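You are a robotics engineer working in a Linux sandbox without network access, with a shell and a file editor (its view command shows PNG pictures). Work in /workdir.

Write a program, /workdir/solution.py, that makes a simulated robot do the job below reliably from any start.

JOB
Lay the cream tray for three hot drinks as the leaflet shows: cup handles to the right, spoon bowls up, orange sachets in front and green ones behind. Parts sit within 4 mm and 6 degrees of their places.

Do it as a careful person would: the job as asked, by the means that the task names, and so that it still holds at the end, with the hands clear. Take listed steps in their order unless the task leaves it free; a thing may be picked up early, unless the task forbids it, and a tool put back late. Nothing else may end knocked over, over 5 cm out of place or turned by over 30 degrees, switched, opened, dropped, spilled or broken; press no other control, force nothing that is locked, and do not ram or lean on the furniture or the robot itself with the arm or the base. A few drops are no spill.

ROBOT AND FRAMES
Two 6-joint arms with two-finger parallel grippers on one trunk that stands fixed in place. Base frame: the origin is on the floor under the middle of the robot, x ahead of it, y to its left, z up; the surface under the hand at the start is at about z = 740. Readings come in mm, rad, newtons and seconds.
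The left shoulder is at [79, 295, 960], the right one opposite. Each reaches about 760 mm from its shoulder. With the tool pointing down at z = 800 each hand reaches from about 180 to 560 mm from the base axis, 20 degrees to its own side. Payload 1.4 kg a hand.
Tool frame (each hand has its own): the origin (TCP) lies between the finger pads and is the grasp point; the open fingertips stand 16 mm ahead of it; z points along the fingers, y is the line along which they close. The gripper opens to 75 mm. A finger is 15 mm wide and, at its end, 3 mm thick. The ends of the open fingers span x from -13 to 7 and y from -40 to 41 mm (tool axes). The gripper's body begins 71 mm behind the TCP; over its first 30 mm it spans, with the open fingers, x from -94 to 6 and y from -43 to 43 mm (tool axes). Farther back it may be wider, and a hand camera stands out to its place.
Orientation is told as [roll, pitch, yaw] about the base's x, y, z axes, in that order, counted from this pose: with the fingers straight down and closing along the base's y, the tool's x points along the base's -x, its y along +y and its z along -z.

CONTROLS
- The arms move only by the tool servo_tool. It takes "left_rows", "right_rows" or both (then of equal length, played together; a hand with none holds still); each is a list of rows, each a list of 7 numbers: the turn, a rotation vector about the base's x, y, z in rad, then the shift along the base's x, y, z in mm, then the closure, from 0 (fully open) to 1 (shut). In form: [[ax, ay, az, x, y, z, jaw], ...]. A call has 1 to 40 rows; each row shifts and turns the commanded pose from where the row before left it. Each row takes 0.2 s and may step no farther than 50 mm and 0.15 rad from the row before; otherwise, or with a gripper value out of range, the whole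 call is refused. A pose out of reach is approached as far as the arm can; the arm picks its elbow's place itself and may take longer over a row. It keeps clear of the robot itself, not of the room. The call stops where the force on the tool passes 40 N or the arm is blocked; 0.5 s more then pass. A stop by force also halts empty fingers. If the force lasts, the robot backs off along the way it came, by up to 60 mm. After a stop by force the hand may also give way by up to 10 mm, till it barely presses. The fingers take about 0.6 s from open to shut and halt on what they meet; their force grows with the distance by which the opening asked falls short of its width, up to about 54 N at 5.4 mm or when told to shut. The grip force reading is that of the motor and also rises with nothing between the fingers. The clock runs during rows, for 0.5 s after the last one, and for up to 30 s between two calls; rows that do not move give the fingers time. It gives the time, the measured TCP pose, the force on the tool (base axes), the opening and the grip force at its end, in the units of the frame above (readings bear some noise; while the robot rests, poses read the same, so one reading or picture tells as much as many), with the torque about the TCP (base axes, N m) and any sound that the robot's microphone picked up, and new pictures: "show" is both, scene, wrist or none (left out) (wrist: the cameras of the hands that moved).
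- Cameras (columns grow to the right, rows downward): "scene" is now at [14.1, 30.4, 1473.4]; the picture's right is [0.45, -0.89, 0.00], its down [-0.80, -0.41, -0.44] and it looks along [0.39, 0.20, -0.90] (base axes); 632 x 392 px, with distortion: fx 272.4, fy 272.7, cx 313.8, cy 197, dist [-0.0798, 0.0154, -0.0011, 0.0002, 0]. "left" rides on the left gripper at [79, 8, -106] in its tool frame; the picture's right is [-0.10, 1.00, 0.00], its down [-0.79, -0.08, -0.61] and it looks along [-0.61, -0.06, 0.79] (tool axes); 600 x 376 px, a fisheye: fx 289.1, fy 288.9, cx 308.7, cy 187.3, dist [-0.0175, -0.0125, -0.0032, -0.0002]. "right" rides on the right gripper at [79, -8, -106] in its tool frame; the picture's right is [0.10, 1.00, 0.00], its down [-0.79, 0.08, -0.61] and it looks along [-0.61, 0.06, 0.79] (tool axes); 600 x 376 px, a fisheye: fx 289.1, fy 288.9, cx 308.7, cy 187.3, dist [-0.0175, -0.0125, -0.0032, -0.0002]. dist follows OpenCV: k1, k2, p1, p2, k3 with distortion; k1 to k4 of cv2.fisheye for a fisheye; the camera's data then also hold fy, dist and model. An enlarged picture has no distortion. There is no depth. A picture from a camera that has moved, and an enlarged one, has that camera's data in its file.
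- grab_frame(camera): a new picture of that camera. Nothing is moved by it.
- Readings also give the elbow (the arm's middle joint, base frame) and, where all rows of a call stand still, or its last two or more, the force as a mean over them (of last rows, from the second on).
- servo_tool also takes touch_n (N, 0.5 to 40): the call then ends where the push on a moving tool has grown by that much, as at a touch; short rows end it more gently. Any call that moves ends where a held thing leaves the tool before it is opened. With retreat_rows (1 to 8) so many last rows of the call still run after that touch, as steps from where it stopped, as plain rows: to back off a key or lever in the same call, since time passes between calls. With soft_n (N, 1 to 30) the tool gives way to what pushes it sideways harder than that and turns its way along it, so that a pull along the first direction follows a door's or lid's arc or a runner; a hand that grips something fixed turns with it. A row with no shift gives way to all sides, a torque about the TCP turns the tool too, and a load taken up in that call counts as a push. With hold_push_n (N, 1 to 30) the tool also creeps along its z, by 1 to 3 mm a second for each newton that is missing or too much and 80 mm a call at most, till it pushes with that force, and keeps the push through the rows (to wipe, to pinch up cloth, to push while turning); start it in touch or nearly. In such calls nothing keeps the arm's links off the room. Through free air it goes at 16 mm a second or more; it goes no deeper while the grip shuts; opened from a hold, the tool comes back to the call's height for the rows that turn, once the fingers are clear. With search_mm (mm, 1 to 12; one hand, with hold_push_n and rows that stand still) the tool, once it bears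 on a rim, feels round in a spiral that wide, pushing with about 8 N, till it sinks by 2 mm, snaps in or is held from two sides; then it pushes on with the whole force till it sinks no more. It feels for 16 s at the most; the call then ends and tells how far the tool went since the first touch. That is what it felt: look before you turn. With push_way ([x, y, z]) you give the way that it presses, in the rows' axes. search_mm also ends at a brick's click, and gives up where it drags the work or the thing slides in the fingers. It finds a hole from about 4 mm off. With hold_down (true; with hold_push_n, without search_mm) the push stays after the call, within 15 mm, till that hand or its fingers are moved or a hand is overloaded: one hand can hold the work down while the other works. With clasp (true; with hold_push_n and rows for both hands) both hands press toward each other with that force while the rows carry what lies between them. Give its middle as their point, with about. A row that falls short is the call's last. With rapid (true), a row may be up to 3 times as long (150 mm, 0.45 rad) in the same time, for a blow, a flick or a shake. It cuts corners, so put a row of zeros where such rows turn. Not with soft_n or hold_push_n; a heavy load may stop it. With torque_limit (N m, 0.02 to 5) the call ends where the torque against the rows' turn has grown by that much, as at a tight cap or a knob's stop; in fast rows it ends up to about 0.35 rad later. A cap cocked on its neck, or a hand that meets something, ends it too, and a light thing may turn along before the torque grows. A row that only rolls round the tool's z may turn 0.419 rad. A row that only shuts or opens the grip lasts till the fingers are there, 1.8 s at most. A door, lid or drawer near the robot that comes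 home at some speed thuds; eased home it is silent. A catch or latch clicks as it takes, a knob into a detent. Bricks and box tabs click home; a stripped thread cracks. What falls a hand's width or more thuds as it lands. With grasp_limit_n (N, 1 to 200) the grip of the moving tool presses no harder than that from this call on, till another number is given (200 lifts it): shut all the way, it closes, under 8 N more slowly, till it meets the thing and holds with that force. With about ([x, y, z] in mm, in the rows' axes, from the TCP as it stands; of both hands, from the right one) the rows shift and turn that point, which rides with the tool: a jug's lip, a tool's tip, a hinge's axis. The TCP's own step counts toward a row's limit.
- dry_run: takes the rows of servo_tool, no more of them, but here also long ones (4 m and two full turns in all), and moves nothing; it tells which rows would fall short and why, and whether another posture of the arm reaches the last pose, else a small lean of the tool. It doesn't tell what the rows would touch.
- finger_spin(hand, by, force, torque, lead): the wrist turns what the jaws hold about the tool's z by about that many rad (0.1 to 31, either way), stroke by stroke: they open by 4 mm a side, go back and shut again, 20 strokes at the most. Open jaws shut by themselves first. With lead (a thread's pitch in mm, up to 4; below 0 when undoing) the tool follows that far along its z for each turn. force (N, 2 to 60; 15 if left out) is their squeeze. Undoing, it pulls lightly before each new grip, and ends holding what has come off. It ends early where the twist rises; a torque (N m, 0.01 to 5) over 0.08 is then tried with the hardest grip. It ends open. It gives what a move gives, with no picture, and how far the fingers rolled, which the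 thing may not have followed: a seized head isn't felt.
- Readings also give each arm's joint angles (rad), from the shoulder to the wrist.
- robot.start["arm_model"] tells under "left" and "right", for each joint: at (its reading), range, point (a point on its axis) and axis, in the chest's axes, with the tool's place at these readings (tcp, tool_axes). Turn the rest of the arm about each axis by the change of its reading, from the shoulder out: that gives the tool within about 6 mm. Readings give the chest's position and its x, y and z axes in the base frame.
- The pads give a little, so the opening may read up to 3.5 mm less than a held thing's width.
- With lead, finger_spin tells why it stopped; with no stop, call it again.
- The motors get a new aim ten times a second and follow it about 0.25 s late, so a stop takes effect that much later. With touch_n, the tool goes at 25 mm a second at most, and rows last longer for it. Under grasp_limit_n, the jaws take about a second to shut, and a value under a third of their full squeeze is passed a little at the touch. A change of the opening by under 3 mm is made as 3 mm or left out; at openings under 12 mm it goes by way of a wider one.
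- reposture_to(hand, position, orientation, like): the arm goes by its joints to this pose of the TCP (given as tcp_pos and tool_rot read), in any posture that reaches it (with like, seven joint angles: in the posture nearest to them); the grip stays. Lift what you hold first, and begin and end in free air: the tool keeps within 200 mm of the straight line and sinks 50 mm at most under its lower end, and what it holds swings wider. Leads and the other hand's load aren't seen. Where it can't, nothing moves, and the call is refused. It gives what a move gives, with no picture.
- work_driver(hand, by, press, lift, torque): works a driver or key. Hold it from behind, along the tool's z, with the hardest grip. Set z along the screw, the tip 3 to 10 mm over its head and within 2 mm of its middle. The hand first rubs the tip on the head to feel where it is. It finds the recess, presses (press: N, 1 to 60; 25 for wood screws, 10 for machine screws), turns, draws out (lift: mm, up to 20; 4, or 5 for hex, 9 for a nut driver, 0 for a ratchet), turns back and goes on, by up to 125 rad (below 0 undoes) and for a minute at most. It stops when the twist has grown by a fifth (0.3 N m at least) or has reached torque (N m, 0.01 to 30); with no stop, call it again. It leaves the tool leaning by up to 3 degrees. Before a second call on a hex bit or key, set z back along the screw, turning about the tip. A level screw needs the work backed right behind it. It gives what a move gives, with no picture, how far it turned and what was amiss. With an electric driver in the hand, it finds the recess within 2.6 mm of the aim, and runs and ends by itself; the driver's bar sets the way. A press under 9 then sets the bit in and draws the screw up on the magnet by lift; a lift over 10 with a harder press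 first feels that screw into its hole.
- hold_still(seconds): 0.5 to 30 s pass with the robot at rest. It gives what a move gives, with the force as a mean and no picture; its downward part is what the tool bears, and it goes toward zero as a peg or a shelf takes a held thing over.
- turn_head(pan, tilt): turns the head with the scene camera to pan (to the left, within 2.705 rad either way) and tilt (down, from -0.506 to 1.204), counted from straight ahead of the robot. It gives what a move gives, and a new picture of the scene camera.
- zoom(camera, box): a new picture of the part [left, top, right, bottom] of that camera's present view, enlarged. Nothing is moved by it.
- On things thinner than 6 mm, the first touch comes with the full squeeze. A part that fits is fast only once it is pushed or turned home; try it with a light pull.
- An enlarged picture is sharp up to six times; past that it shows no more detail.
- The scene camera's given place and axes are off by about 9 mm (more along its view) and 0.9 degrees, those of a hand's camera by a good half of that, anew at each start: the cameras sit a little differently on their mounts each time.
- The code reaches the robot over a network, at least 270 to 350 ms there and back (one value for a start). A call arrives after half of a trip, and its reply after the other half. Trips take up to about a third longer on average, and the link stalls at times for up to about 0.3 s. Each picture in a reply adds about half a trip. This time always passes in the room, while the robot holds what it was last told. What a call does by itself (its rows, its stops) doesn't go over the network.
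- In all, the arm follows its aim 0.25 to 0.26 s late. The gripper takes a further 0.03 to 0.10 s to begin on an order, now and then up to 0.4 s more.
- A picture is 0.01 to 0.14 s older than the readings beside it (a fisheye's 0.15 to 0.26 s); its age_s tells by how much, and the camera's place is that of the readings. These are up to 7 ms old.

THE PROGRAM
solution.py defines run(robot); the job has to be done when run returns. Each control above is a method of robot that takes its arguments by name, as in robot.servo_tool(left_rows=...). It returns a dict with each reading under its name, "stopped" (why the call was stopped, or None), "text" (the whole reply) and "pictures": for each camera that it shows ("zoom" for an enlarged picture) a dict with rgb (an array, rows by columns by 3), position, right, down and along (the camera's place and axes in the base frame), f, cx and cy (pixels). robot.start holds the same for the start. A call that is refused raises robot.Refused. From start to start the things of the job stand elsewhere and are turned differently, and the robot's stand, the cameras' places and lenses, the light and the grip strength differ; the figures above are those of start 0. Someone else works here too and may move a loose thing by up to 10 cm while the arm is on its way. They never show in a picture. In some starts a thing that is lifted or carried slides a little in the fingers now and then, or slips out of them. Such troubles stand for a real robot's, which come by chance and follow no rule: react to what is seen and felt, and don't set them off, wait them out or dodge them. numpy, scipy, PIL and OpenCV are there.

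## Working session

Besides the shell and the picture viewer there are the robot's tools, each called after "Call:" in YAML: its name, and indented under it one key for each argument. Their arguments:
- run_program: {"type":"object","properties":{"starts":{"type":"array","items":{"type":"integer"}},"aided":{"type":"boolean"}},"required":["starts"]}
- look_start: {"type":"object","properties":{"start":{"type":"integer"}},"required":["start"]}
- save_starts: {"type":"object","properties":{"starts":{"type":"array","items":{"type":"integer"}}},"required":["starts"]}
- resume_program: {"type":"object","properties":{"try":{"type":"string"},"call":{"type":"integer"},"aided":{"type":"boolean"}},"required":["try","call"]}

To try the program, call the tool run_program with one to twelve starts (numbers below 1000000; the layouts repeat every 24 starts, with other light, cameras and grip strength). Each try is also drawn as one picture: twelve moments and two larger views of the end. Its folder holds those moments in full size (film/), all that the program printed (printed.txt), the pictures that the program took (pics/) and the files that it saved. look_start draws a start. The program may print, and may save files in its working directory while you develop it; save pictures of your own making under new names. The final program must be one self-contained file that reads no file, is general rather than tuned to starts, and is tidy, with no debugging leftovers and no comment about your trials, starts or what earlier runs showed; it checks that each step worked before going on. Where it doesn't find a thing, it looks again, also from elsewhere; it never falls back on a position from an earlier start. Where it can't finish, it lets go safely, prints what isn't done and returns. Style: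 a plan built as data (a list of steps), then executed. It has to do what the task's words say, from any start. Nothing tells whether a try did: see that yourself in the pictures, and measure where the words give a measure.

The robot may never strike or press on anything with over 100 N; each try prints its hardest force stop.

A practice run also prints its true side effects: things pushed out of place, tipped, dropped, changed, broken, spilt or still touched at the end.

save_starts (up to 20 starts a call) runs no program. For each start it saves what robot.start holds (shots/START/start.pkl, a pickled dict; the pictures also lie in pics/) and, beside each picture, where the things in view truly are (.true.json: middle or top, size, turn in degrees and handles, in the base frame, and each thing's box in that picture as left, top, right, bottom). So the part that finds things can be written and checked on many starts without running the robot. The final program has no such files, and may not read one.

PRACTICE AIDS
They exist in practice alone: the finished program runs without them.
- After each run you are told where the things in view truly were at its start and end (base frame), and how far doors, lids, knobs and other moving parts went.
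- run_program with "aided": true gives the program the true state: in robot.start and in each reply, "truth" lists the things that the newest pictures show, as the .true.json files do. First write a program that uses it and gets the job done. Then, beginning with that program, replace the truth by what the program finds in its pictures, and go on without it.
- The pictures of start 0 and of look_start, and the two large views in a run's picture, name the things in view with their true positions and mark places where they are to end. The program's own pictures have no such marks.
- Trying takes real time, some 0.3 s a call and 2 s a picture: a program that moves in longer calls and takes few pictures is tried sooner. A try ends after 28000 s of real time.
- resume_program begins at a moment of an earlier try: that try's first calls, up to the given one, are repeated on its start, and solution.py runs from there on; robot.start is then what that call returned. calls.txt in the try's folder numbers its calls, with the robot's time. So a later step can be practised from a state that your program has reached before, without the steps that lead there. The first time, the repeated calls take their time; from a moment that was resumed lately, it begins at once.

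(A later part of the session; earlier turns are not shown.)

Call:
run_program:
  starts: [109,124,103,104,128,143,150,145]
  aided: true

```text
start 109: the program ran to its end; ended at 6355 s after 3365 calls; force stops 0; side effects: none; picture: runs/035_start109/film.png
truly, at the start (base frame, mm): cream guest tray middle [470.0, 120.0, 768.0], turned -90.0 degrees; red saucer middle [410.0, 515.0, 759.0], turned -90.0 degrees; red cup middle [416.0, -145.0, 775.0], turned 60.0 degrees; green saucer middle [715.0, 418.0, 750.0], turned 171.0 degrees; green cup middle [316.0, -268.0, 775.0], turned -15.0 degrees; blue saucer middle [315.0, 405.0, 759.0], turned -90.0 degrees; blue cup middle [317.0, -150.0, 775.0], turned 10.0 degrees; small mesh holder middle [533.0, 592.0, 783.0], turned 5.0 degrees; little spoon middle [493.0, -312.0, 814.0], turned -90.0 degrees; little spoon middle [535.0, -312.0, 814.0], turned -90.0 degrees; little spoon middle [577.0, -312.0, 814.0], turned -90.0 degrees; green sachet middle [548.0, -227.0, 794.0], turned -90.0 degrees; green sachet middle [521.0, -157.0, 794.0], turned -90.0 degrees; purple sachet middle [575.0, -157.0, 794.0], turned -90.0 degrees; purple sachet middle [521.0, -227.0, 794.0], turned -90.0 degrees; orange sachet middle [575.0, -227.0, 794.0], turned -90.0 degrees
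truly, at the end (base frame, mm): cream guest tray middle [469.0, 120.0, 768.0], turned -90.0 degrees; red saucer middle [407.0, 248.0, 763.0], turned -117.0 degrees; red cup middle [408.0, 236.0, 784.0], turned -89.0 degrees; green saucer middle [407.0, 120.0, 763.0], turned 127.0 degrees; green cup middle [407.0, 110.0, 784.0], turned -89.0 degrees; blue saucer middle [408.0, -8.0, 763.0], turned -91.0 degrees; blue cup middle [407.0, -21.0, 784.0], turned -88.0 degrees; small mesh holder middle [539.0, 269.0, 789.0], turned -94.0 degrees; little spoon middle [556.0, 267.0, 818.0], turned -91.0 degrees; little spoon middle [529.0, 253.0, 818.0], turned 146.0 degrees; little spoon middle [532.0, 287.0, 818.0], turned 26.0 degrees; green sachet middle [568.0, 175.0, 795.0], turned -90.0 degrees; green sachet middle [568.0, 107.0, 795.0], turned -90.0 degrees; purple sachet middle [541.0, 175.0, 795.0], turned -90.0 degrees; purple sachet middle [541.0, 104.0, 795.0], turned -90.0 degrees; orange sachet middle [515.0, 106.0, 795.0], turned -91.0 degrees
Not done: spoon on the holder
gsac 0.7/0.4; psac 1.9/1.9; osac 2.1/2.2; gsac 0.7/1.1; gsac 3.2/3.9; gsac 3.2/3.9; psac 0.9/1.3; psac 2.6/3.0; osac 1.1/1.7; osac 0.6/0.8; hhol 1.3/0.2; sspo 3.4/3.0; sspo 3.3/3.2; sspo 0.8/1.5; sspo 0.4/2.2; sspo 0.4/0.6; sspo 1.7/3.3; sspo 4.0/3.7; sspo 2.8/2.5; <there is no way to bring the spoon to its place>; <there is no way to bring the spoon to its place>; sspo 1.1/2.0; sspo 3.1/6.8; sspo 3.2/4.2; hhol 1.2/0.4; sspo 4.0/4.0; sspo 1.5/1.3; hhol 0.3/1.0; <the white jar is not where it should be>; <MOVED green saucer >; <FOUND green saucer False>; <FOUND green saucer False>; wjar 0.5/0.0; <MOVED green saucer >; <FOUND green saucer True>; yjar 0.2/0.0; wlid 0.8/0.0; ylid 0.8/0.0; bsau 1.2/0.0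; gsau 0.5/0.0; rsau 0.2/0.0; rcup 0.6/0.0; sspo 4.8/4.3; sspo 3.9/5.0; sspo 3.8/3.8; sspo 0.8/0.9; sspo 3.8/3.3; sspo 1.3/1.2; sspo 4.2/4.8; sspo 3.8/3.6; sspo 1.0/1.1; sspo 3.4/4.1; sspo 1.9/2.0; sspo 3.8/2.9; sspo 0.4/0.3; sspo 1.1/1.2; sspo 1.6/1.3; sspo 3.2/2.7; gcup 2.1/1.2; bcup 1.8/3.1; sspo 1.6/1.6; sspo 0.3/1.2; sspo 0.4/1.2 calls 3365 clock 6345.1

start 124: the program ran to its end; ended at 1753 s after 896 calls; force stops 0; side effects: none; picture: runs/035_start124/film.png
truly, at the start (base frame, mm): cream guest tray middle [470.0, 170.0, 768.0], turned -90.0 degrees; red saucer middle [479.0, 497.0, 759.0], turned 33.0 degrees; red cup middle [416.0, -95.0, 775.0], turned 60.0 degrees; green saucer middle [650.0, 670.0, 750.0], turned -131.0 degrees; green cup middle [341.0, -207.0, 775.0], turned 0.0 degrees; blue saucer middle [300.0, 469.0, 759.0], turned -69.0 degrees; blue cup middle [317.0, -100.0, 775.0], turned 10.0 degrees; small mesh holder middle [712.0, 491.0, 776.0], turned -28.0 degrees; little spoon middle [494.0, -262.0, 814.0], turned -90.0 degrees; little spoon middle [536.0, -262.0, 814.0], turned -90.0 degrees; little spoon middle [578.0, -262.0, 814.0], turned -90.0 degrees; green sachet middle [548.0, -177.0, 794.0], turned -90.0 degrees; green sachet middle [521.0, -107.0, 794.0], turned -90.0 degrees; purple sachet middle [575.0, -107.0, 794.0], turned -90.0 degrees; purple sachet middle [521.0, -177.0, 794.0], turned -90.0 degrees; orange sachet middle [575.0, -177.0, 794.0], turned -90.0 degrees
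truly, at the end (base frame, mm): cream guest tray middle [470.0, 170.0, 768.0], turned -90.0 degrees; red saucer middle [479.0, 497.0, 759.0], turned 33.0 degrees; red cup middle [416.0, -95.0, 775.0], turned 60.0 degrees; green saucer middle [650.0, 670.0, 750.0], turned -131.0 degrees; green cup middle [341.0, -207.0, 775.0], turned 0.0 degrees; blue saucer middle [300.0, 469.0, 759.0], turned -69.0 degrees; blue cup middle [317.0, -100.0, 775.0], turned 10.0 degrees; small mesh holder middle [540.0, 318.0, 789.0], turned -90.0 degrees; little spoon middle [488.0, -263.0, 813.0], turned -89.0 degrees; little spoon middle [531.0, 300.0, 818.0], turned 152.0 degrees; little spoon middle [559.0, 318.0, 818.0], turned -88.0 degrees; green sachet middle [569.0, 224.0, 795.0], turned -90.0 degrees; green sachet middle [568.0, 156.0, 795.0], turned -90.0 degrees; purple sachet middle [542.0, 227.0, 795.0], turned -90.0 degrees; purple sachet middle [541.0, 156.0, 795.0], turned -90.0 degrees; orange sachet middle [514.0, 225.0, 795.0], turned -90.0 degrees
Not done: spoon on the holder
Not done: white jar on the tray
Not done: yellow jar on the tray
Not done: white lid on the white jar
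Not done: yellow lid on the yellow jar
Not done: blue saucer on the tray
Not done: green saucer on the tray
Not done: red saucer on the tray
Not done: red cup on the red saucer
Not done: green cup on the green saucer
Not done: blue cup on the blue saucer
gsac 0.4/0.1; psac 0.1/0.5; osac 1.1/1.2; gsac 0.3/0.5; gsac 2.7/3.0; psac 0.3/0.4; psac 0.8/0.8; osac 0.6/0.7; osac 0.7/1.1; hhol 1.0/0.3; sspo 3.5/4.6; sspo 0.6/0.8; sspo 0.8/0.7; <MOVED spoon >; <FOUND spoon True>; <there is no way to bring the spoon to its place>; <the spoon is not where it should be>; <FOUND spoon True>; <there is no way to bring the spoon to its place> calls 896 clock 1751.7

start 103: the program ran to its end; ended at 2641 s after 1418 calls; force stops 0; side effects: none; picture: runs/035_start103/film.png
truly, at the start (base frame, mm): cream guest tray middle [416.0, 301.0, 768.0], turned -91.0 degrees; red saucer middle [379.0, 788.0, 755.0], turned -156.0 degrees; red cup middle [359.0, 37.0, 775.0], turned 59.0 degrees; green saucer middle [484.0, 590.0, 759.0], turned -91.0 degrees; green cup middle [259.0, -86.0, 775.0], turned -16.0 degrees; blue saucer middle [264.0, 587.0, 759.0], turned -91.0 degrees; blue cup middle [260.0, 32.0, 775.0], turned 9.0 degrees; small mesh holder middle [550.0, 744.0, 785.0], turned -39.0 degrees; little spoon middle [435.0, -131.0, 814.0], turned -91.0 degrees; little spoon middle [477.0, -132.0, 814.0], turned -91.0 degrees; little spoon middle [519.0, -132.0, 814.0], turned -91.0 degrees; green sachet middle [491.0, -47.0, 794.0], turned -91.0 degrees; green sachet middle [464.0, 23.0, 794.0], turned -91.0 degrees; purple sachet middle [518.0, 23.0, 794.0], turned -91.0 degrees; purple sachet middle [464.0, -47.0, 794.0], turned -91.0 degrees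; orange sachet middle [518.0, -47.0, 794.0], turned -91.0 degrees
truly, at the end (base frame, mm): cream guest tray middle [416.0, 301.0, 768.0], turned -91.0 degrees; red saucer middle [356.0, 429.0, 763.0], turned 85.0 degrees; red cup middle [354.0, 417.0, 785.0], turned -90.0 degrees; green saucer middle [354.0, 301.0, 763.0], turned 179.0 degrees; green cup middle [354.0, 289.0, 784.0], turned -91.0 degrees; blue saucer middle [353.0, 173.0, 763.0], turned -136.0 degrees; blue cup middle [353.0, 162.0, 784.0], turned -90.0 degrees; small mesh holder middle [490.0, 449.0, 789.0], turned -90.0 degrees; little spoon middle [508.0, 449.0, 818.0], turned -89.0 degrees; little spoon middle [481.0, 432.0, 818.0], turned 150.0 degrees; little spoon middle [480.0, 466.0, 818.0], turned 30.0 degrees; green sachet middle [515.0, 356.0, 795.0], turned -91.0 degrees; green sachet middle [515.0, 286.0, 795.0], turned -91.0 degrees; purple sachet middle [489.0, 355.0, 795.0], turned -90.0 degrees; purple sachet middle [487.0, 286.0, 795.0], turned -91.0 degrees; orange sachet middle [462.0, 357.0, 795.0], turned -91.0 degrees
gsac 0.7/0.6; psac 0.2/0.6; osac 0.2/0.9; gsac 0.3/0.3; psac 0.5/1.2; osac 1.0/1.6; osac 0.5/0.8; hhol 0.9/0.0; sspo 3.3/2.8; sspo 0.9/1.0; sspo 2.0/1.8; sspo 1.5/1.5; wjar 0.6/0.0; yjar 1.0/0.0; wlid 0.7/0.0; ylid 0.9/0.0; bsau 1.5/0.0; gsau 0.6/0.0; rsau 0.7/0.0; sspo 0.7/1.2; sspo 5.2/4.4; sspo 0.3/1.7; rcup 0.4/0.4; gcup 0.2/0.3; bcup 0.9/0.3 calls 1418 clock 2635.8

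start 104: the program ran to its end; ended at 1465 s after 738 calls; force stops 0; side effects: none; picture: runs/035_start104/film.png
truly, at the start (base frame, mm): cream guest tray middle [412.0, 152.0, 768.0], turned -90.0 degrees; red saucer middle [366.0, 695.0, 750.0], turned -51.0 degrees; red cup middle [359.0, -113.0, 775.0], turned 60.0 degrees; green saucer middle [453.0, 488.0, 759.0], turned 173.0 degrees; green cup middle [284.0, -245.0, 775.0], turned 50.0 degrees; blue saucer middle [257.0, 437.0, 759.0], turned -90.0 degrees; blue cup middle [260.0, -118.0, 775.0], turned 10.0 degrees; small mesh holder middle [651.0, 488.0, 776.0], turned 13.0 degrees; little spoon middle [437.0, -280.0, 814.0], turned -90.0 degrees; little spoon middle [479.0, -280.0, 814.0], turned -90.0 degrees; little spoon middle [521.0, -280.0, 814.0], turned -90.0 degrees; green sachet middle [491.0, -195.0, 794.0], turned -90.0 degrees; green sachet middle [464.0, -125.0, 794.0], turned -90.0 degrees; purple sachet middle [518.0, -125.0, 794.0], turned -90.0 degrees; purple sachet middle [464.0, -195.0, 794.0], turned -90.0 degrees; orange sachet middle [518.0, -195.0, 794.0], turned -90.0 degrees
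truly, at the end (base frame, mm): cream guest tray middle [408.0, 138.0, 768.0], turned -91.0 degrees; red saucer middle [366.0, 695.0, 750.0], turned -51.0 degrees; red cup middle [359.0, -111.0, 775.0], turned 60.0 degrees; green saucer middle [453.0, 490.0, 759.0], turned 173.0 degrees; green cup middle [284.0, -243.0, 775.0], turned 50.0 degrees; blue saucer middle [257.0, 439.0, 759.0], turned -90.0 degrees; blue cup middle [260.0, -116.0, 775.0], turned 10.0 degrees; small mesh holder middle [482.0, 287.0, 789.0], turned 34.0 degrees; little spoon middle [445.0, -277.0, 813.0], turned -90.0 degrees; little spoon middle [479.0, -277.0, 814.0], turned -90.0 degrees; little spoon middle [522.0, -277.0, 814.0], turned -90.0 degrees; green sachet middle [508.0, 195.0, 795.0], turned -91.0 degrees; green sachet middle [506.0, 125.0, 795.0], turned -91.0 degrees; purple sachet middle [479.0, 125.0, 795.0], turned -91.0 degrees; purple sachet middle [480.0, 195.0, 795.0], turned -91.0 degrees; orange sachet middle [453.0, 195.0, 795.0], turned -91.0 degrees
Not done: spoon on the holder
Not done: spoon on the holder
Not done: spoon on the holder
Not done: white jar on the tray
Not done: yellow jar on the tray
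Not done: white lid on the white jar
Not done: yellow lid on the yellow jar
Not done: blue saucer on the tray
Not done: green saucer on the tray
Not done: red saucer on the tray
Not done: red cup on the red saucer
Not done: green cup on the green saucer
Not done: blue cup on the blue saucer
gsac 0.1/0.4; psac 0.6/1.0; osac 0.4/0.9; gsac 1.0/1.6; gsac 0.6/0.7; psac 0.8/1.7; osac 1.2/1.8; osac 0.3/0.7; hhol 0.4/2.3; <the right hand did not get the spoon>; <MOVED yellow jar >; <FOUND yellow jar True>; <MOVED spoon >; <FOUND spoon True>; <there is no way to bring the spoon to its place>; <the tray is not where it should be>; <MOVED tray >; <FOUND tray False>; <FOUND tray False>; <the spoon cannot be put down with this grip>; <FOUND tray True>; <FOUND spoon True>; <there is no way to bring the spoon to its place> calls 738 clock 1464.1

start 128: the program ran to its end; ended at 2658 s after 1418 calls; force stops 0; side effects: none; picture: runs/035_start128/film.png
truly, at the start (base frame, mm): cream guest tray middle [412.0, 152.0, 768.0], turned -90.0 degrees; red saucer middle [366.0, 695.0, 750.0], turned -51.0 degrees; red cup middle [359.0, -113.0, 775.0], turned 60.0 degrees; green saucer middle [453.0, 488.0, 759.0], turned 173.0 degrees; green cup middle [284.0, -245.0, 775.0], turned 50.0 degrees; blue saucer middle [257.0, 437.0, 759.0], turned -90.0 degrees; blue cup middle [260.0, -118.0, 775.0], turned 10.0 degrees; small mesh holder middle [651.0, 488.0, 776.0], turned 13.0 degrees; little spoon middle [437.0, -280.0, 814.0], turned -90.0 degrees; little spoon middle [479.0, -280.0, 814.0], turned -90.0 degrees; little spoon middle [521.0, -280.0, 814.0], turned -90.0 degrees; green sachet middle [491.0, -195.0, 794.0], turned -90.0 degrees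; green sachet middle [464.0, -125.0, 794.0], turned -90.0 degrees; purple sachet middle [518.0, -125.0, 794.0], turned -90.0 degrees; purple sachet middle [464.0, -195.0, 794.0], turned -90.0 degrees; orange sachet middle [518.0, -195.0, 794.0], turned -90.0 degrees
truly, at the end (base frame, mm): cream guest tray middle [413.0, 152.0, 768.0], turned -90.0 degrees; red saucer middle [350.0, 280.0, 763.0], turned -139.0 degrees; red cup middle [351.0, 267.0, 784.0], turned -90.0 degrees; green saucer middle [351.0, 151.0, 763.0], turned 97.0 degrees; green cup middle [349.0, 139.0, 784.0], turned -90.0 degrees; blue saucer middle [351.0, 24.0, 763.0], turned -104.0 degrees; blue cup middle [352.0, 12.0, 784.0], turned -90.0 degrees; small mesh holder middle [484.0, 301.0, 789.0], turned 30.0 degrees; little spoon middle [501.0, 301.0, 818.0], turned -91.0 degrees; little spoon middle [475.0, 283.0, 818.0], turned 152.0 degrees; little spoon middle [475.0, 316.0, 818.0], turned 31.0 degrees; green sachet middle [511.0, 207.0, 795.0], turned -90.0 degrees; green sachet middle [512.0, 138.0, 795.0], turned -90.0 degrees; purple sachet middle [484.0, 138.0, 795.0], turned -90.0 degrees; purple sachet middle [484.0, 208.0, 795.0], turned -90.0 degrees; orange sachet middle [457.0, 208.0, 795.0], turned -90.0 degrees
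gsac 0.2/0.5; psac 0.5/1.2; osac 0.4/1.0; gsac 1.1/1.5; gsac 0.5/0.7; psac 0.1/0.8; osac 1.2/1.5; osac 0.4/0.7; hhol 0.2/0.8; sspo 2.5/2.8; sspo 1.5/1.3; sspo 2.4/2.1; wjar 0.8/0.0; <the yellow jar slipped from the right hand>; <FOUND yellow jar True>; yjar 0.2/0.0; <the white lid slipped from the left hand>; <FOUND white lid True>; wlid 0.5/0.0; ylid 1.1/0.0; bsau 0.4/0.0; gsau 1.1/0.0; rsau 0.3/0.0; rcup 1.6/0.2; <the green cup is not where it should be>; <FOUND green cup True>; <the green cup slipped from the left hand>; <FOUND green cup True>; gcup 0.8/1.2; bcup 1.3/0.7 calls 1418 clock 2653.1

start 143: the program ran to its end; ended at 2865 s after 1485 calls; force stops 0; side effects: none; picture: runs/035_start143/film.png
truly, at the start (base frame, mm): cream guest tray middle [470.0, 220.0, 768.0], turned -90.0 degrees; red saucer middle [410.0, 615.0, 759.0], turned -90.0 degrees; red cup middle [416.0, -45.0, 775.0], turned 60.0 degrees; green saucer middle [578.0, 554.0, 759.0], turned 57.0 degrees; green cup middle [287.0, -181.0, 775.0], turned -94.0 degrees; blue saucer middle [315.0, 505.0, 759.0], turned -90.0 degrees; blue cup middle [317.0, -50.0, 775.0], turned 10.0 degrees; small mesh holder middle [473.0, 733.0, 776.0], turned -7.0 degrees; little spoon middle [494.0, -212.0, 814.0], turned -90.0 degrees; little spoon middle [536.0, -212.0, 814.0], turned -90.0 degrees; little spoon middle [578.0, -212.0, 814.0], turned -90.0 degrees; green sachet middle [548.0, -127.0, 794.0], turned -90.0 degrees; green sachet middle [521.0, -57.0, 794.0], turned -90.0 degrees; purple sachet middle [575.0, -57.0, 794.0], turned -90.0 degrees; purple sachet middle [521.0, -127.0, 794.0], turned -90.0 degrees; orange sachet middle [575.0, -127.0, 794.0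], turned -90.0 degrees
truly, at the end (base frame, mm): cream guest tray middle [470.0, 220.0, 768.0], turned -90.0 degrees; red saucer middle [408.0, 348.0, 763.0], turned -150.0 degrees; red cup middle [409.0, 335.0, 784.0], turned -91.0 degrees; green saucer middle [408.0, 220.0, 763.0], turned -3.0 degrees; green cup middle [406.0, 209.0, 784.0], turned -90.0 degrees; blue saucer middle [408.0, 92.0, 763.0], turned -104.0 degrees; blue cup middle [406.0, 81.0, 784.0], turned -90.0 degrees; small mesh holder middle [542.0, 369.0, 789.0], turned -90.0 degrees; little spoon middle [560.0, 369.0, 818.0], turned -90.0 degrees; little spoon middle [532.0, 352.0, 818.0], turned 152.0 degrees; little spoon middle [531.0, 386.0, 818.0], turned 31.0 degrees; green sachet middle [569.0, 276.0, 795.0], turned -90.0 degrees; green sachet middle [569.0, 206.0, 795.0], turned -90.0 degrees; purple sachet middle [539.0, 277.0, 795.0], turned -90.0 degrees; purple sachet middle [542.0, 206.0, 795.0], turned -90.0 degrees; orange sachet middle [515.0, 276.0, 795.0], turned -90.0 degrees
gsac 0.3/0.4; psac 0.3/0.5; osac 0.4/0.6; gsac 0.6/0.8; gsac 0.5/0.5; psac 3.0/3.6; osac 1.1/1.2; osac 0.3/0.6; <the holder is not where it should be>; <FOUND holder True>; <the holder slipped from the left hand>; <FOUND holder True>; hhol 1.0/0.5; sspo 0.8/3.7; sspo 0.6/0.7; sspo 0.8/1.2; hhol 0.4/0.1; sspo 0.5/1.2; wjar 0.5/0.0; <the yellow jar slipped from the right hand>; <FOUND yellow jar True>; yjar 1.2/0.0; wlid 0.8/0.0; ylid 0.6/0.0; bsau 0.5/0.0; gsau 0.2/0.0; rsau 0.6/0.0; rcup 1.6/0.6; gcup 1.3/0.0; bcup 1.5/1.5 calls 1485 clock 2859.7

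start 150: the program ran to its end; ended at 3046 s after 1607 calls; force stops 0; side effects: none; picture: runs/035_start150/film.png
truly, at the start (base frame, mm): cream guest tray middle [420.0, 170.0, 768.0], turned -90.0 degrees; red saucer middle [245.0, 668.0, 752.0], turned 2.0 degrees; red cup middle [366.0, -95.0, 775.0], turned 60.0 degrees; green saucer middle [485.0, 460.0, 759.0], turned -90.0 degrees; green cup middle [267.0, -218.0, 775.0], turned -15.0 degrees; blue saucer middle [265.0, 455.0, 759.0], turned -90.0 degrees; blue cup middle [267.0, -100.0, 775.0], turned 10.0 degrees; small mesh holder middle [654.0, 546.0, 776.0], turned -131.0 degrees; little spoon middle [444.0, -262.0, 814.0], turned -90.0 degrees; little spoon middle [486.0, -262.0, 814.0], turned -90.0 degrees; little spoon middle [528.0, -262.0, 814.0], turned -90.0 degrees; green sachet middle [498.0, -177.0, 794.0], turned -90.0 degrees; green sachet middle [471.0, -107.0, 794.0], turned -90.0 degrees; purple sachet middle [525.0, -107.0, 794.0], turned -90.0 degrees; purple sachet middle [471.0, -177.0, 794.0], turned -90.0 degrees; orange sachet middle [525.0, -177.0, 794.0], turned -90.0 degrees
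truly, at the end (base frame, mm): cream guest tray middle [420.0, 170.0, 768.0], turned -90.0 degrees; red saucer middle [358.0, 298.0, 763.0], turned -135.0 degrees; red cup middle [357.0, 285.0, 784.0], turned -90.0 degrees; green saucer middle [358.0, 170.0, 763.0], turned -161.0 degrees; green cup middle [358.0, 160.0, 784.0], turned -90.0 degrees; blue saucer middle [358.0, 42.0, 763.0], turned -118.0 degrees; blue cup middle [359.0, 30.0, 784.0], turned -91.0 degrees; small mesh holder middle [492.0, 318.0, 789.0], turned -92.0 degrees; little spoon middle [511.0, 318.0, 818.0], turned -91.0 degrees; little spoon middle [482.0, 336.0, 818.0], turned 29.0 degrees; little spoon middle [483.0, 300.0, 818.0], turned 149.0 degrees; green sachet middle [519.0, 226.0, 795.0], turned -90.0 degrees; green sachet middle [519.0, 156.0, 795.0], turned -90.0 degrees; purple sachet middle [491.0, 225.0, 795.0], turned -90.0 degrees; purple sachet middle [491.0, 155.0, 795.0], turned -90.0 degrees; orange sachet middle [465.0, 227.0, 795.0], turned -90.0 degrees
gsac 0.5/0.6; psac 0.5/0.4; osac 1.0/1.1; gsac 0.5/0.9; gsac 0.2/0.4; psac 0.3/0.6; osac 0.7/0.7; osac 0.8/0.9; hhol 1.1/0.5; sspo 2.0/2.6; sspo 2.0/2.1; sspo 0.1/0.6; wjar 0.9/0.0; yjar 0.9/0.0; wlid 0.4/0.0; ylid 0.5/0.0; bsau 0.5/0.0; gsau 0.1/0.0; rsau 0.9/0.0; rcup 1.8/3.5; sspo 1.7/1.5; sspo 1.0/0.9; sspo 0.7/0.7; sspo 0.4/1.2; rcup 0.7/0.0; gcup 1.7/0.0; bcup 1.0/0.6; sspo 0.9/0.9 calls 1607 clock 3034.2

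start 145: the program ran to its end; ended at 1370 s after 695 calls; force stops 0; side effects: none; picture: runs/035_start145/film.png
truly, at the start (base frame, mm): cream guest tray middle [466.0, 186.0, 768.0], turned -90.0 degrees; red saucer middle [413.0, 623.0, 759.0], turned 99.0 degrees; red cup middle [412.0, -79.0, 775.0], turned 60.0 degrees; green saucer middle [531.0, 476.0, 759.0], turned -90.0 degrees; green cup middle [313.0, -202.0, 775.0], turned -15.0 degrees; blue saucer middle [277.0, 480.0, 759.0], turned -3.0 degrees; blue cup middle [313.0, -84.0, 775.0], turned 10.0 degrees; small mesh holder middle [703.0, 494.0, 776.0], turned 71.0 degrees; little spoon middle [490.0, -246.0, 814.0], turned -90.0 degrees; little spoon middle [574.0, -246.0, 814.0], turned -90.0 degrees; green sachet middle [544.0, -161.0, 794.0], turned -90.0 degrees; green sachet middle [517.0, -91.0, 794.0], turned -90.0 degrees; purple sachet middle [571.0, -91.0, 794.0], turned -90.0 degrees; purple sachet middle [517.0, -161.0, 794.0], turned -90.0 degrees; orange sachet middle [571.0, -161.0, 794.0], turned -90.0 degrees; orange sachet middle [544.0, -91.0, 794.0], turned -90.0 degrees
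truly, at the end (base frame, mm): cream guest tray middle [466.0, 186.0, 768.0], turned -90.0 degrees; red saucer middle [413.0, 623.0, 759.0], turned 99.0 degrees; red cup middle [411.0, -164.0, 775.0], turned 52.0 degrees; green saucer middle [531.0, 476.0, 759.0], turned -90.0 degrees; green cup middle [313.0, -202.0, 775.0], turned -15.0 degrees; blue saucer middle [277.0, 480.0, 759.0], turned -3.0 degrees; blue cup middle [313.0, -84.0, 775.0], turned 10.0 degrees; small mesh holder middle [538.0, 334.0, 789.0], turned 28.0 degrees; little spoon middle [491.0, -247.0, 814.0], turned -90.0 degrees; little spoon middle [520.0, 75.0, 763.0], turned 90.0 degrees; little spoon middle [575.0, -247.0, 814.0], turned -90.0 degrees; green sachet middle [565.0, 241.0, 795.0], turned -90.0 degrees; green sachet middle [566.0, 172.0, 795.0], turned -90.0 degrees; purple sachet middle [536.0, 242.0, 795.0], turned -90.0 degrees; purple sachet middle [539.0, 172.0, 795.0], turned -90.0 degrees; orange sachet middle [511.0, 241.0, 795.0], turned -90.0 degrees
Not done: spoon on the holder
Not done: spoon on the holder
Not done: spoon on the holder
Not done: white jar on the tray
Not done: yellow jar on the tray
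Not done: white lid on the white jar
Not done: yellow lid on the yellow jar
Not done: blue saucer on the tray
Not done: green saucer on the tray
Not done: red saucer on the tray
Not done: red cup on the red saucer
Not done: green cup on the green saucer
Not done: blue cup on the blue saucer
gsac 0.6/0.6; psac 0.4/0.7; osac 0.1/0.6; gsac 0.6/0.9; gsac 2.4/2.7; psac 0.9/0.9; psac 1.1/1.7; osac 0.7/1.0; <MOVED red cup >; <FOUND red cup True>; osac 2.2/2.3; hhol 0.3/1.1; <the spoon slipped from the left hand>; <FOUND spoon True>; <there is no way to bring the spoon to its place>; <there is no way to bring the spoon to its place> calls 695 clock 1369.0
```

```bash
cd /workdir; grep -n "===== spoon" runs/035_start124/log.txt | head; awk '/===== spoon/{n++} n>=3' runs/035_start124/log.txt | cut -c1-230 | tail -75
```

```text
244:===== spoon 1 call 615 clock 1119.1 cpu 73
279:===== spoon 2 call 708 clock 1306.8 cpu 91
296:===== spoon 1 call 745 clock 1389.2 cpu 96
338:===== spoon 1 call 845 clock 1586.0 cpu 115
345:===== spoon 5 call 858 clock 1640.5 cpu 125
356:===== spoon 6 call 883 clock 1702.7 cpu 137
===== spoon 1 call 745 clock 1389.2 cpu 96
route spoon 15.5 right True True
L125! c748 cam[0.1 1.5 -0.7 0.2 0.0 0.0] sspo 0.70/30 [-0.4 0.7 0.0 0.4 -4.7 0.5] ssta 0.89/79 [2.5 -0.4 -0.0 0.0 0.0 -0.4] tray 0.50/5
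L126 c750 cam[-0.4 0.6 0.0 0.0 0.1 0.0] sspo 0.68/25 [0.4 0.1 0.0 0.2 -0.1 -0.3] ssta 0.98/55 [0.2 -0.2 -0.0 0.0 -0.0 0.1] tray 0.00/0
  approach [ 2.1  0.1  3.7  0.4 -0.6 -0.0]
L127 c757 cam[-0.1 -1.0 0.1 -0.0 0.0 -0.0] sspo 0.87/23 [-0.0 -0.0 0.0 -0.3 -0.2 -0.6] ssta 0.89/36 [0.0 0.5 0.1 -0.0 -0.0 0.0] tray 0.00/0
  at [-0.7  0.5  0.3 -0.3 -0.1 -1.1] [ 0.1 -0.1  0.2]
  width 3.0
L128 c769 cam[0.2 -0.2 -0.0 -0.0 -0.1 -0.0] sspo 0.68/22 [0.5 -0.1 0.5 -0.1 -1.4 -0.3] tray 0.00/0
  meeting 8.06
L129 c773 cam[0.9 0.3 0.5 0.1 -0.0 0.0] sspo 0.90/69 [0.8 -0.0 -0.7 -0.3 -1.0 -1.0] tray 0.98/860
L130 c776 cam[0.4 0.1 -0.0 0.0 -0.0 0.0] sspo 0.88/99 [-1.2 -0.1 1.4 -0.0 0.4 0.1] tray 0.97/207
L131 c779 cam[0.1 0.0 -0.0 0.0 -0.0 0.0] sspo 0.91/92 [-0.1 0.1 0.2 0.1 0.1 0.2] tray 0.96/143
  approach [ 2.7  1.1 -1.8  0.1  0.5  1.1]
L132 c786 cam[-0.1 -0.0 0.0 -0.0 0.0 0.0] sspo 0.74/50 [0.2 0.0 -0.1 -0.0 0.0 -0.2] tray 0.00/0
  at [-0.3  0.4 -1.0 -0.0  1.2  1.5] [-1.5  1.9 -0.6]
  width 4.6
  released 24.0
L133 c797 cam[-0.0 0.0 -0.0 -0.0 0.0 -0.0] sspo 0.85/85 [0.3 0.2 0.1 -0.2 -0.2 0.8] tray 0.91/108
  put cost 4.18 [4.2 inf inf inf]
L134 c801 cam[0.4 0.4 -0.0 0.0 -0.0 0.0] hhol 0.92/156 [-0.1 -0.0 0.1 0.0 0.0 0.8] sspo 0.94/85 [0.1 0.1 0.1 0.1 0.1 0.8] tray 0.95/305
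  lower 82.0 [ 5.0 -3.3  3.6 -0.0 -1.1  0.6] [0.0 0.0 0.4] mine 70.9 147.7 40.7 0.9 0.0 TRUE 70.0 148.0 40.0 0.0 0.0
L135 c807 cam[-0.1 0.0 -0.2 0.0 0.0 -0.0] sspo 0.88/80 [-0.4 0.1 0.1 0.1 -0.0 0.9] tray 0.96/312
  lower 59.8 [-0.6  1.2  0.2 -0.4  0.9 -0.5] [ 0.0 -0.3  0.7] mine 70.8 147.7 40.6 0.6 0.0 TRUE 70.0 148.0 40.0 0.0 0.0
  at rim [ 0.5 -0.3  0.3 -0.3  0.4 -0.7]
L136 c820 cam[-0.5 -0.2 0.3 0.0 -0.0 -0.0] sspo 0.84/25 [-0.2 0.0 -0.1 -0.1 -0.3 0.8] tray 0.91/82
  lower 0 [-0.5  1.0 -4.2  0.0  0.1 -0.8] [ 0.2 -0.3  1.7] mine 71.0 148.0 40.3 0.7 0.0 TRUE 70.0 148.0 40.0 0.0 0.0
  released 24.0
L137 c829 cam[-0.1 -0.3 0.2 0.0 -0.0 -0.0] sspo 0.90/68 [-0.0 -0.2 0.0 0.6 0.1 -0.3] tray 0.94/450
placed spoon 0.8/0.7 mine 61.8 130.8 68.0 -119.1 0.6 TRUE 61.0 130.0 69.0 242.0 0.0
L138! c832 cam[0.0 -0.6 -0.0 -0.1 0.0 -0.0] tray 0.96/172
L139 c835 cam[0.1 -0.1 -0.0 0.0 -0.0 0.0] tray 0.91/253
measure L140 holder 0.65/464 #0 0.65 mine 71.1 148.0 40.0 1.2 0.0 TRUE 70.0 148.0 40.0 0.0 0.0
measure L140 spoon 0.87/71 #0 0.87 mine 62.0 131.1 68.0 -116.9 0.4 TRUE 61.0 130.0 69.0 242.0 0.0
measure L140 spoon 0.72/61 #0 0.72 mine 89.4 148.0 68.3 1.0 0.7 TRUE 89.0 148.0 69.0 2.0 0.0
doubts sspo 0.31/39 sspo 0.31/39
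MOVED spoon 0.31
  sought at spoon [ 489.2 -267.5  753.7] 0.4
  sought at spoon [ 531.2 -267.9  753.7] 0.22
sighting spoon [ 474.9 -198.7  756.0] 0 0.71
FOUND spoon True [ 472.9 -200.8  755.5] 87.0 [ 488.9 -267.7  753.8]
doubts
===== spoon 1 call 845 clock 1586.0 cpu 115
L141 c847 cam[-0.3 -0.2 -0.1 -0.0 0.0 0.0] tray 0.80/289
L142! c850 cam[0.2 -0.0 0.1 0.0 -0.0 -0.0] tray 0.88/24
measure L143 spoon 0.62/132 #5 0.58 mine 14.0 -306.7 2.0 -86.5 89.9 TRUE 18.0 -433.0 64.0 1.0 10.0
sighting spoon [493.3 -33.6 756.0] 0 0.8
TROUBLE again Trouble('there is no way to bring the spoon to its place') call 856 attempt:2575 carry_out:2551 next_move:2544
doubts
===== spoon 5 call 858 clock 1640.5 cpu 125
L144 c860 cam[-0.0 0.3 -0.0 0.0 -0.0 0.1] tray 0.90/312
L145! c863 cam[-0.9 -0.0 -0.2 -0.0 0.1 0.0] tray 0.95/104
measure L146 spoon 0.50/123 #3 0.42 mine 78.6 -197.1 8.0 178.7 91.1 TRUE 18.0 -433.0 64.0 1.0 10.0
route spoon 40.8 right True True
L147! c869 cam[-0.4 0.4 -0.0 0.1 0.0 0.1] sspo 0.45/40 [0.0 0.2 -0.0 0.9 -0.0 0.9] tray 0.92/536
L148! c871 cam[-0.1 0.1 0.0 0.0 -0.0 0.0] sspo 0.26/23 [0.0 -0.1 0.0 -0.4 0.0 1.4] tray 0.82/235
TROUBLE Trouble('the spoon is not where it should be') call 871 carry_out:2559 pick:2163 approach:2135 watch:2121
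doubts
sighting spoon [592.9  20.9 756.0] 0 0.92
FOUND spoon True [593.2  20.7 756.0] 90.52 [482.9 -32.1 758.1]
===== spoon 6 call 883 clock 1702.7 cpu 137
L149 c885 cam[-0.1 -1.1 -0.2 -0.0 0.0 -0.0] tray 0.97/390
L150 c888 cam[0.4 0.4 -0.2 0.0 -0.0 -0.0] tray 0.90/267
measure L151 spoon 0.76/17 #0 0.76 mine 125.8 -80.9 6.5 91.5 90.5 TRUE 61.0 130.0 69.0 242.0 0.0
sighting spoon [547.0 370.0 756.0] 0 0.0
sighting spoon [502.0 255.0 756.0] 0 0.64
sighting spoon [461.3 359.6 756.0] 0 0.44
sighting spoon [594.0 -23.0 756.0] 0 0.6
TROUBLE again Trouble('there is no way to bring the spoon to its place') call 894 attempt:2575 carry_out:2551 next_move:2544
doubts
```

```bash
cd /workdir; awk '/===== spoon/{n++} n>=1' runs/035_start104/log.txt | cut -c1-230 | head -90
```

```text
===== spoon 1 call 553 clock 1011.3 cpu 68
route spoon 14.8 right True True
L092 c556 cam[0.7 -0.1 -0.1 0.2 0.1 0.0] sspo 0.89/76 [-0.0 0.0 -0.0 0.1 0.2 -0.8] ssta 0.98/101 [0.3 0.0 -0.0 -0.0 0.0 0.0] tray 0.97/71
L093 c558 cam[0.0 -0.1 0.1 0.0 0.1 -0.0] sspo 0.95/37 [0.1 -0.0 0.0 -0.1 -0.2 -2.1] ssta 0.96/45 [0.2 0.1 -0.0 -0.0 -0.0 -0.0] tray 0.94/89
  approach [-2.6  0.7 -0.2 -0.2 -0.3 -1.8]
L094! c569 cam[1.0 -1.6 0.8 -0.1 -0.4 -0.2] sspo 0.66/32 [-0.1 -0.2 -0.0 0.4 -1.8 4.0] ssta 0.86/35 [-0.4 1.7 -0.3 0.0 0.0 0.4] tray 0.84/99
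  at [-3.7  1.1 -1.6  0.3 10.9  2.9] [ -0.6 -20.4  23.3]
  width 17.1
TROUBLE Trouble('the right hand did not get the spoon') call 574 carry_out:2559 pick:2168 take:2149
measure L095 spoon 0.37/38 #2 0.29 mine 21.1 -430.9 65.4 -25.4 1.6 TRUE 32.0 -431.0 64.0 0.0 10.0
doubts yjar 0.00/119 yjar 0.00/119
MOVED yellow jar 0.0
sighting yellow jar [ 382.7 -373.2  746.0] 0 0.3
sighting yellow jar [ 378.7 -377.2  744.0] 0 0.29
sighting yellow jar [ 370.2 -394.9  773.0] 0 0.76
FOUND yellow jar True [ 366.9 -395.5  770.7] 94.7 [ 464.7 -387.2  741.6]
doubts sspo 0.32/38 sspo 0.30/37
MOVED spoon 0.3
  sought at spoon [ 432.6 -274.4  753.3] 0.29
sighting spoon [537.9   8.4 756.0] 0 0.74
FOUND spoon True [536.4   8.4 755.8] 88.59 [ 431.9 -274.6  753.4]
doubts
===== spoon 2 call 594 clock 1078.0 cpu 83
L096 c596 cam[-0.5 -1.2 -0.7 -0.1 0.1 0.1] tray 0.79/209
L097! c599 cam[-0.4 -2.1 0.2 -0.2 0.1 0.1] tray 0.77/56
measure L098 spoon 0.55/145 #4 0.37 mine 135.2 -210.1 0.7 -86.1 87.1 TRUE 109.0 -432.0 65.0 0.0 0.0
sighting spoon [431.0 -44.0 756.0] 0 0.88
TROUBLE again Trouble('there is no way to bring the spoon to its place') call 605 attempt:2575 carry_out:2551 next_move:2544
doubts
===== spoon 6 call 607 clock 1134.9 cpu 91
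L099 c609 cam[-0.2 -2.4 -1.1 -0.1 0.1 -0.1] tray 0.94/430
L100 c612 cam[-0.5 -1.6 -0.4 -0.2 0.1 -0.1] tray 0.96/244
measure L101 spoon 0.47/163 #2 0.45 mine -48.6 -198.9 15.7 -175.5 88.2 TRUE 32.0 -431.0 64.0 0.0 10.0
route spoon 51.4 right True True
L102! c618 cam[-0.2 0.1 0.1 -0.0 -0.0 0.0] sspo 0.57/103 [0.1 0.2 -0.0 0.1 0.0 -3.5] tray 0.95/648
L103! c620 cam[0.2 -0.2 -0.1 -0.0 -0.0 -0.1] sspo 0.58/45 [0.1 0.1 0.0 0.0 -0.0 -0.5] tray 0.93/330
  approach [-1.4  1.0  0.4  0.2  0.2  0.0]
L104! c627 cam[-0.2 0.0 0.0 -0.0 0.0 -0.0] sspo 0.49/35 [-3.0 -2.4 -0.0 -0.2 -0.0 -1.6] tray 0.85/270
  at [-0.7 -0.7  1.2  0.3  0.1  0.1] [ 1.5  0.4 -1.9]
  pressed [-0.9 -0.9  3.1  0.2  0.2 -5.5] [ 0.2 -1.3  0.8]
  width 3.8
L105! c640 cam[0.1 1.0 -0.7 0.1 -0.0 -0.0] sspo 0.57/56 [-5.4 0.1 -0.1 -0.1 -27.1 0.8] tray 0.07/344
TROUBLE Trouble('the tray is not where it should be') call 640 carry_out:2559 pick:2173 watch:2121
doubts ttra 0.18/464 ttra 0.15/465
MOVED tray 0.15
sighting tray [ 820.0 -112.0  749.0] 0 0.19
sighting tray [ 884.0 -112.0  749.0] 0 0.17
sighting tray [ 852.0 -112.0  749.0] 0 0.18
sighting tray [448.0 152.0 749.0] 0 0.31
sighting tray [ 816.0 -108.0  749.0] 0 0.19
sighting tray [ 840.0 -176.0  749.0] 0 0.16
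sighting tray [ 880.0 -108.0  749.0] 0 0.14
FOUND tray False [    0.0     0.0 -3000.0] 0.0 [406.3 157.7 749.0]
doubts yjar 0.00/0 sspo 0.00/0 sspo 0.00/0
sighting tray [ 820.0 -112.0  749.0] 0 0.19
sighting tray [ 884.0 -112.0  749.0] 0 0.15
sighting tray [ 852.0 -112.0  749.0] 0 0.17
sighting tray [448.0 152.0 749.0] 0 0.31
sighting tray [ 816.0 -108.0  749.0] 0 0.19
sighting tray [ 840.0 -176.0  749.0] 0 0.17
sighting tray [ 880.0 -108.0  749.0] 0 0.18
FOUND tray False [    0.0     0.0 -3000.0] 0.0 [406.3 157.7 749.0]
sighting tray [442.0 546.0 749.0] 0 0.18
sighting tray [274.0 -30.0 749.0] 0 0.43
sighting tray [438.0 214.0 749.0] 0 0.18
sighting tray [438.0 182.0 749.0] 0 0.21
sighting tray [166.0 318.0 749.0] 0 0.35
sighting tray [166.0 354.0 749.0] 0 0.29
  put cost inf [inf inf inf inf]
TROUBLE again Trouble('the spoon cannot be put down with this grip') call 697 attempt:2575 put:2205
  released 24.0
doubts
sighting tray [400.3 139.7 749.0] 0 0.97
FOUND tray True [401.4 141.8 749.0] 0.0 [406.3 157.7 749.0]
sighting spoon [537.6   1.8 756.0] 0 0.88
FOUND spoon True [536.0   6.4 756.0] 89.06 [407.6 -55.2 765.7]
===== spoon 7 call 725 clock 1409.9 cpu 164
L106 c727 cam[-0.4 -0.6 -0.5 -0.1 -0.0 -0.0] tray 0.95/341
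L107 c730 cam[-0.8 -0.0 0.4 0.1 0.0 0.1] tray 0.98/301
measure L108 spoon 0.64/121 #1 0.60 mine 135.6 -70.9 10.9 -90.0 89.6 TRUE 121.2 -412.9 65.0 1.0 0.0
sighting spoon [467.0 -60.0 756.0] 0 0.86
TROUBLE again Trouble('there is no way to bring the spoon to its place') call 736 attempt:2575 carry_out:2551 next_move:2544
doubts
```

```bash
cd /workdir; cat dev/mm.py | head -30; python3 dev/mm.py 3 035_start104:092a 035_start104:093a 035_start104:094a 035_start104:092b 035_start104:095a 035_start104:101a; sed -n 556,576p runs/035_start104/calls.txt | cut -c1-250
```

```text
import sys,cv2,glob,numpy as np
# mm.py cols  run:name[:x0,y0,x1,y1[:scale]] ...
cols=int(sys.argv[1]);ims=[];run=box=None;s=1
for a in sys.argv[2:]:
    p=a.split(':')
    if p[0]: run=glob.glob(f'/workdir/runs/{p[0]}')[0]
    if len(p)>2: box=list(map(int,p[2].split(','))) if p[2] else None
    if len(p)>3: s=float(p[3])
    n=p[1];f=f'{run}/pics/{n}.png' if '_' in n else f'{run}/{n}' if '.' in n else f'{run}/look{n if n[-1] in "abcd" else n+"a"}.jpg'
    im=cv2.imread(f)
    if '_' in n: im=(255*(im/255.)**.75).astype(np.uint8)
    if box: im=im[box[1]:box[3],box[0]:box[2]]
    im=cv2.resize(im,None,fx=s,fy=s,interpolation=cv2.INTER_AREA if s<1 else cv2.INTER_CUBIC);cv2.putText(im,n,(4,16),0,.55,(0,255,0),1);ims.append(im)
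H=max(i.shape[0] for i in ims);W=max(i.shape[1] for i in ims)
M=np.zeros((H*((len(ims)+cols-1)//cols),W*cols,3),np.uint8)
for k,i in enumerate(ims): M[k//cols*H:k//cols*H+i.shape[0],k%cols*W:k%cols*W+i.shape[1]]=i
f=min(1,1500/M.shape[1]);cv2.imwrite('/workdir/m.png',cv2.resize(M,None,fx=f,fy=f,interpolation=cv2.INTER_AREA))
556 1025.9 s servo_tool
557 1028.8 s servo_tool
558 1029.8 s servo_tool
559 1032.2 s servo_tool
560 1034.1 s servo_tool
561 1035.5 s servo_tool
562 1036.9 s servo_tool
563 1038.4 s servo_tool
564 1039.8 s servo_tool
565 1041.7 s servo_tool
566 1043.5 s servo_tool
567 1045.1 s servo_tool
568 1047.0 s servo_tool
569 1048.0 s servo_tool
570 1050.9 s servo_tool
571 1052.5 s servo_tool
572 1054.1 s servo_tool
573 1055.6 s servo_tool
574 1062.2 s servo_tool
575 1063.2 s servo_tool
576 1064.3 s servo_tool
```

View /workdir/m.png

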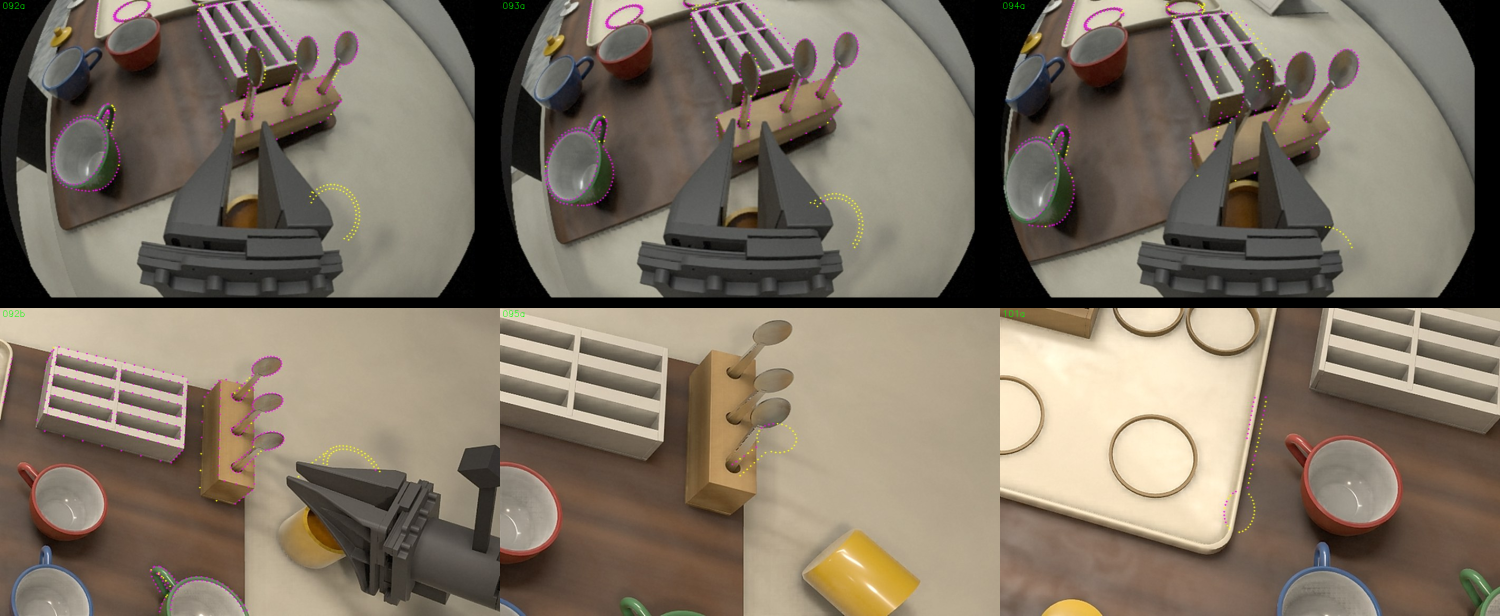

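```bash
cd /workdir; for f in runs/0{24,25,26,27,28,29,30,31,32,33,34,35}_*/log.txt; do awk -v f=$f '/^=====/{step=$2" "$3} /^route/{r=$0} /^TROUBLE/{t=$0} /^FOUND/ && $0 ~ /True/ {print substr(f,6,14), "|", step, "|", substr($0,7,90)}' $f | head -3; done 2>/dev/null | cut -c1-170
```

```text
024_start53/lo | spoon 7 | spoon True [487.3 343.7 745.7] 1.87 [498.4 383.9 752.8]
024_start58/lo | purple sachet | purple sachet True [ 571.6 -115.3  747.4] 0.8 [356.1 872.0 746.5]
024_start58/lo | purple sachet | orange sachet True [ 572.3 -185.5  747.5] 1.03 [ 470.8 -175.1  745.8]
028_start28/lo | holder 1 | holder True [806.2 466.3 742.2] 0.0 [721.6 487.8 742.0]
028_start42/lo | holder 1 | holder True [482.5 685.1 742.4] 0.0 [532.2 620.7 743.0]
028_start70/lo | holder 1 | holder True [607.9 428.8 747.4] 25.56 [588.9 378.0 785.7]
028_start70/lo | holder 2 | holder True [617.3 456.6 747.4] 10.74 [623.5 425.6 748.8]
029_start25/lo | white lid | white lid True [289.3 161.8 746.3] 0.0 [282.5 132.5 746.5]
029_start28/lo | yellow lid | yellow lid True [419.8   2.5 746.8] 7.98 [441.9   8.0 833.9]
029_start31/lo | white jar | white jar True [305.7 724.3 745.8] 0.0 [238.4 695.8 744.2]
029_start37/lo | yellow lid | green cup True [ 385.0 -268.3  747.4] 0.0 [ 298.4 -258.3  748.2]
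029_start39/lo | yellow jar | yellow jar True [ 473.6 -336.8  740.4] 0.0 [ 494.7 -269.9  740.2]
029_start45/lo | holder 1 | holder True [730.7 609.2 742.1] 0.0 [721.9 604.2 748.0]
029_start53/lo | holder 1 | holder True [518.4 746.6 743.0] 0.0 [522.7 741.1 765.6]
029_start70/lo | holder 1 | holder True [684.9 528.3 742.1] 0.0 [608.3 540.6 747.5]
031_start100/l | red cup | blue cup True [ 301.1 -131.6  748.0] 0.0 [ 306.1 -101.0  750.1]
031_start103/l | holder 1 | holder True [540.3 735.0 749.3] 0.0 [539.6 742.4 773.4]
031_start103/l | white lid | white lid True [223.0 352.8 746.3] 0.0 [219.9 349.9 777.4]
031_start108/l | spoon 1 | spoon True [ 569.8 -258.4  753.1] 5.65 [ 570.8 -260.4  753.1]
031_start109/l | holder 1 | holder True [600.5 640.9 742.7] 0.0 [536.9 585.7 749.2]
031_start115/l | green cup | green cup True [ 372.6 -153.7  748.0] 0.0 [ 300.7 -150.6  749.0]
031_start118/l | yellow jar | yellow jar True [ 701.2 -127.1  739.8] 0.0 [ 654.1 -146.4  739.4]
032_start104/l | holder 1 | holder True [615.6 530.7 744.8] 0.0 [609.6 479.7 867.6]
032_start110/l | green cup | green cup True [ 402.4 -248.7  747.8] 0.0 [ 302.1 -242.1  748.8]
032_start121/l | yellow lid | yellow lid True [301.6 106.5 746.5] 0.0 [292.9  51.1 750.1]
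032_start128/l | yellow jar | yellow jar True [495.5 -48.9 749.4] 26.89 [488.9 -50.5 828.9]
032_start136/l | blue saucer | blue saucer True [334.7 514.4 749.1] 0.0 [283.4 502.7 749.6]
034_start150/l | spoon 1 | spoon True [488.6 329.3 756.8] 1.62 [436.8 274.3 826.0]
035_start104/l | spoon 1 | yellow jar True [ 366.9 -395.5  770.7] 94.7 [ 464.7 -387.2  741.6]
035_start104/l | spoon 1 | spoon True [536.4   8.4 755.8] 88.59 [ 431.9 -274.6  753.4]
035_start104/l | spoon 6 | tray True [401.4 141.8 749.0] 0.0 [406.3 157.7 749.0]
035_start109/l | white jar | green saucer True [712.4 417.2 743.9] 0.0 [ 306.3 -275.1  742.9]
035_start124/l | spoon 1 | spoon True [ 472.9 -200.8  755.5] 87.0 [ 488.9 -267.7  753.8]
035_start124/l | spoon 5 | spoon True [593.2  20.7 756.0] 90.52 [482.9 -32.1 758.1]
035_start128/l | yellow jar | yellow jar True [489.4 -24.4 745.3] 20.85 [484.8 -49.1 827.7]
035_start128/l | white lid | white lid True [209.6 196.4 746.4] 0.0 [206.5 195.9 768.4]
035_start128/l | green cup | green cup True [ 326.0 -188.7  747.7] 0.0 [ 272.1 -252.2  749.4]
035_start143/l | holder 1 | holder True [542.6 757.9 742.2] 0.0 [482.9 714.2 732.9]
035_start143/l | holder 2 | holder True [577.8 722.9 741.8] 0.0 [545.6 762.2 777.8]
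035_start143/l | yellow jar | yellow jar True [ 425.2 -330.1  740.7] 0.0 [ 454.8 -297.8  776.2]
035_start145/l | orange sachet | red cup True [ 393.8 -166.4  747.4] 0.0 [395.1 -81.7 748.9]
035_start145/l | spoon 1 | spoon True [581.0  56.6 755.6] 90.71 [574.1 115.1 883.7]
```

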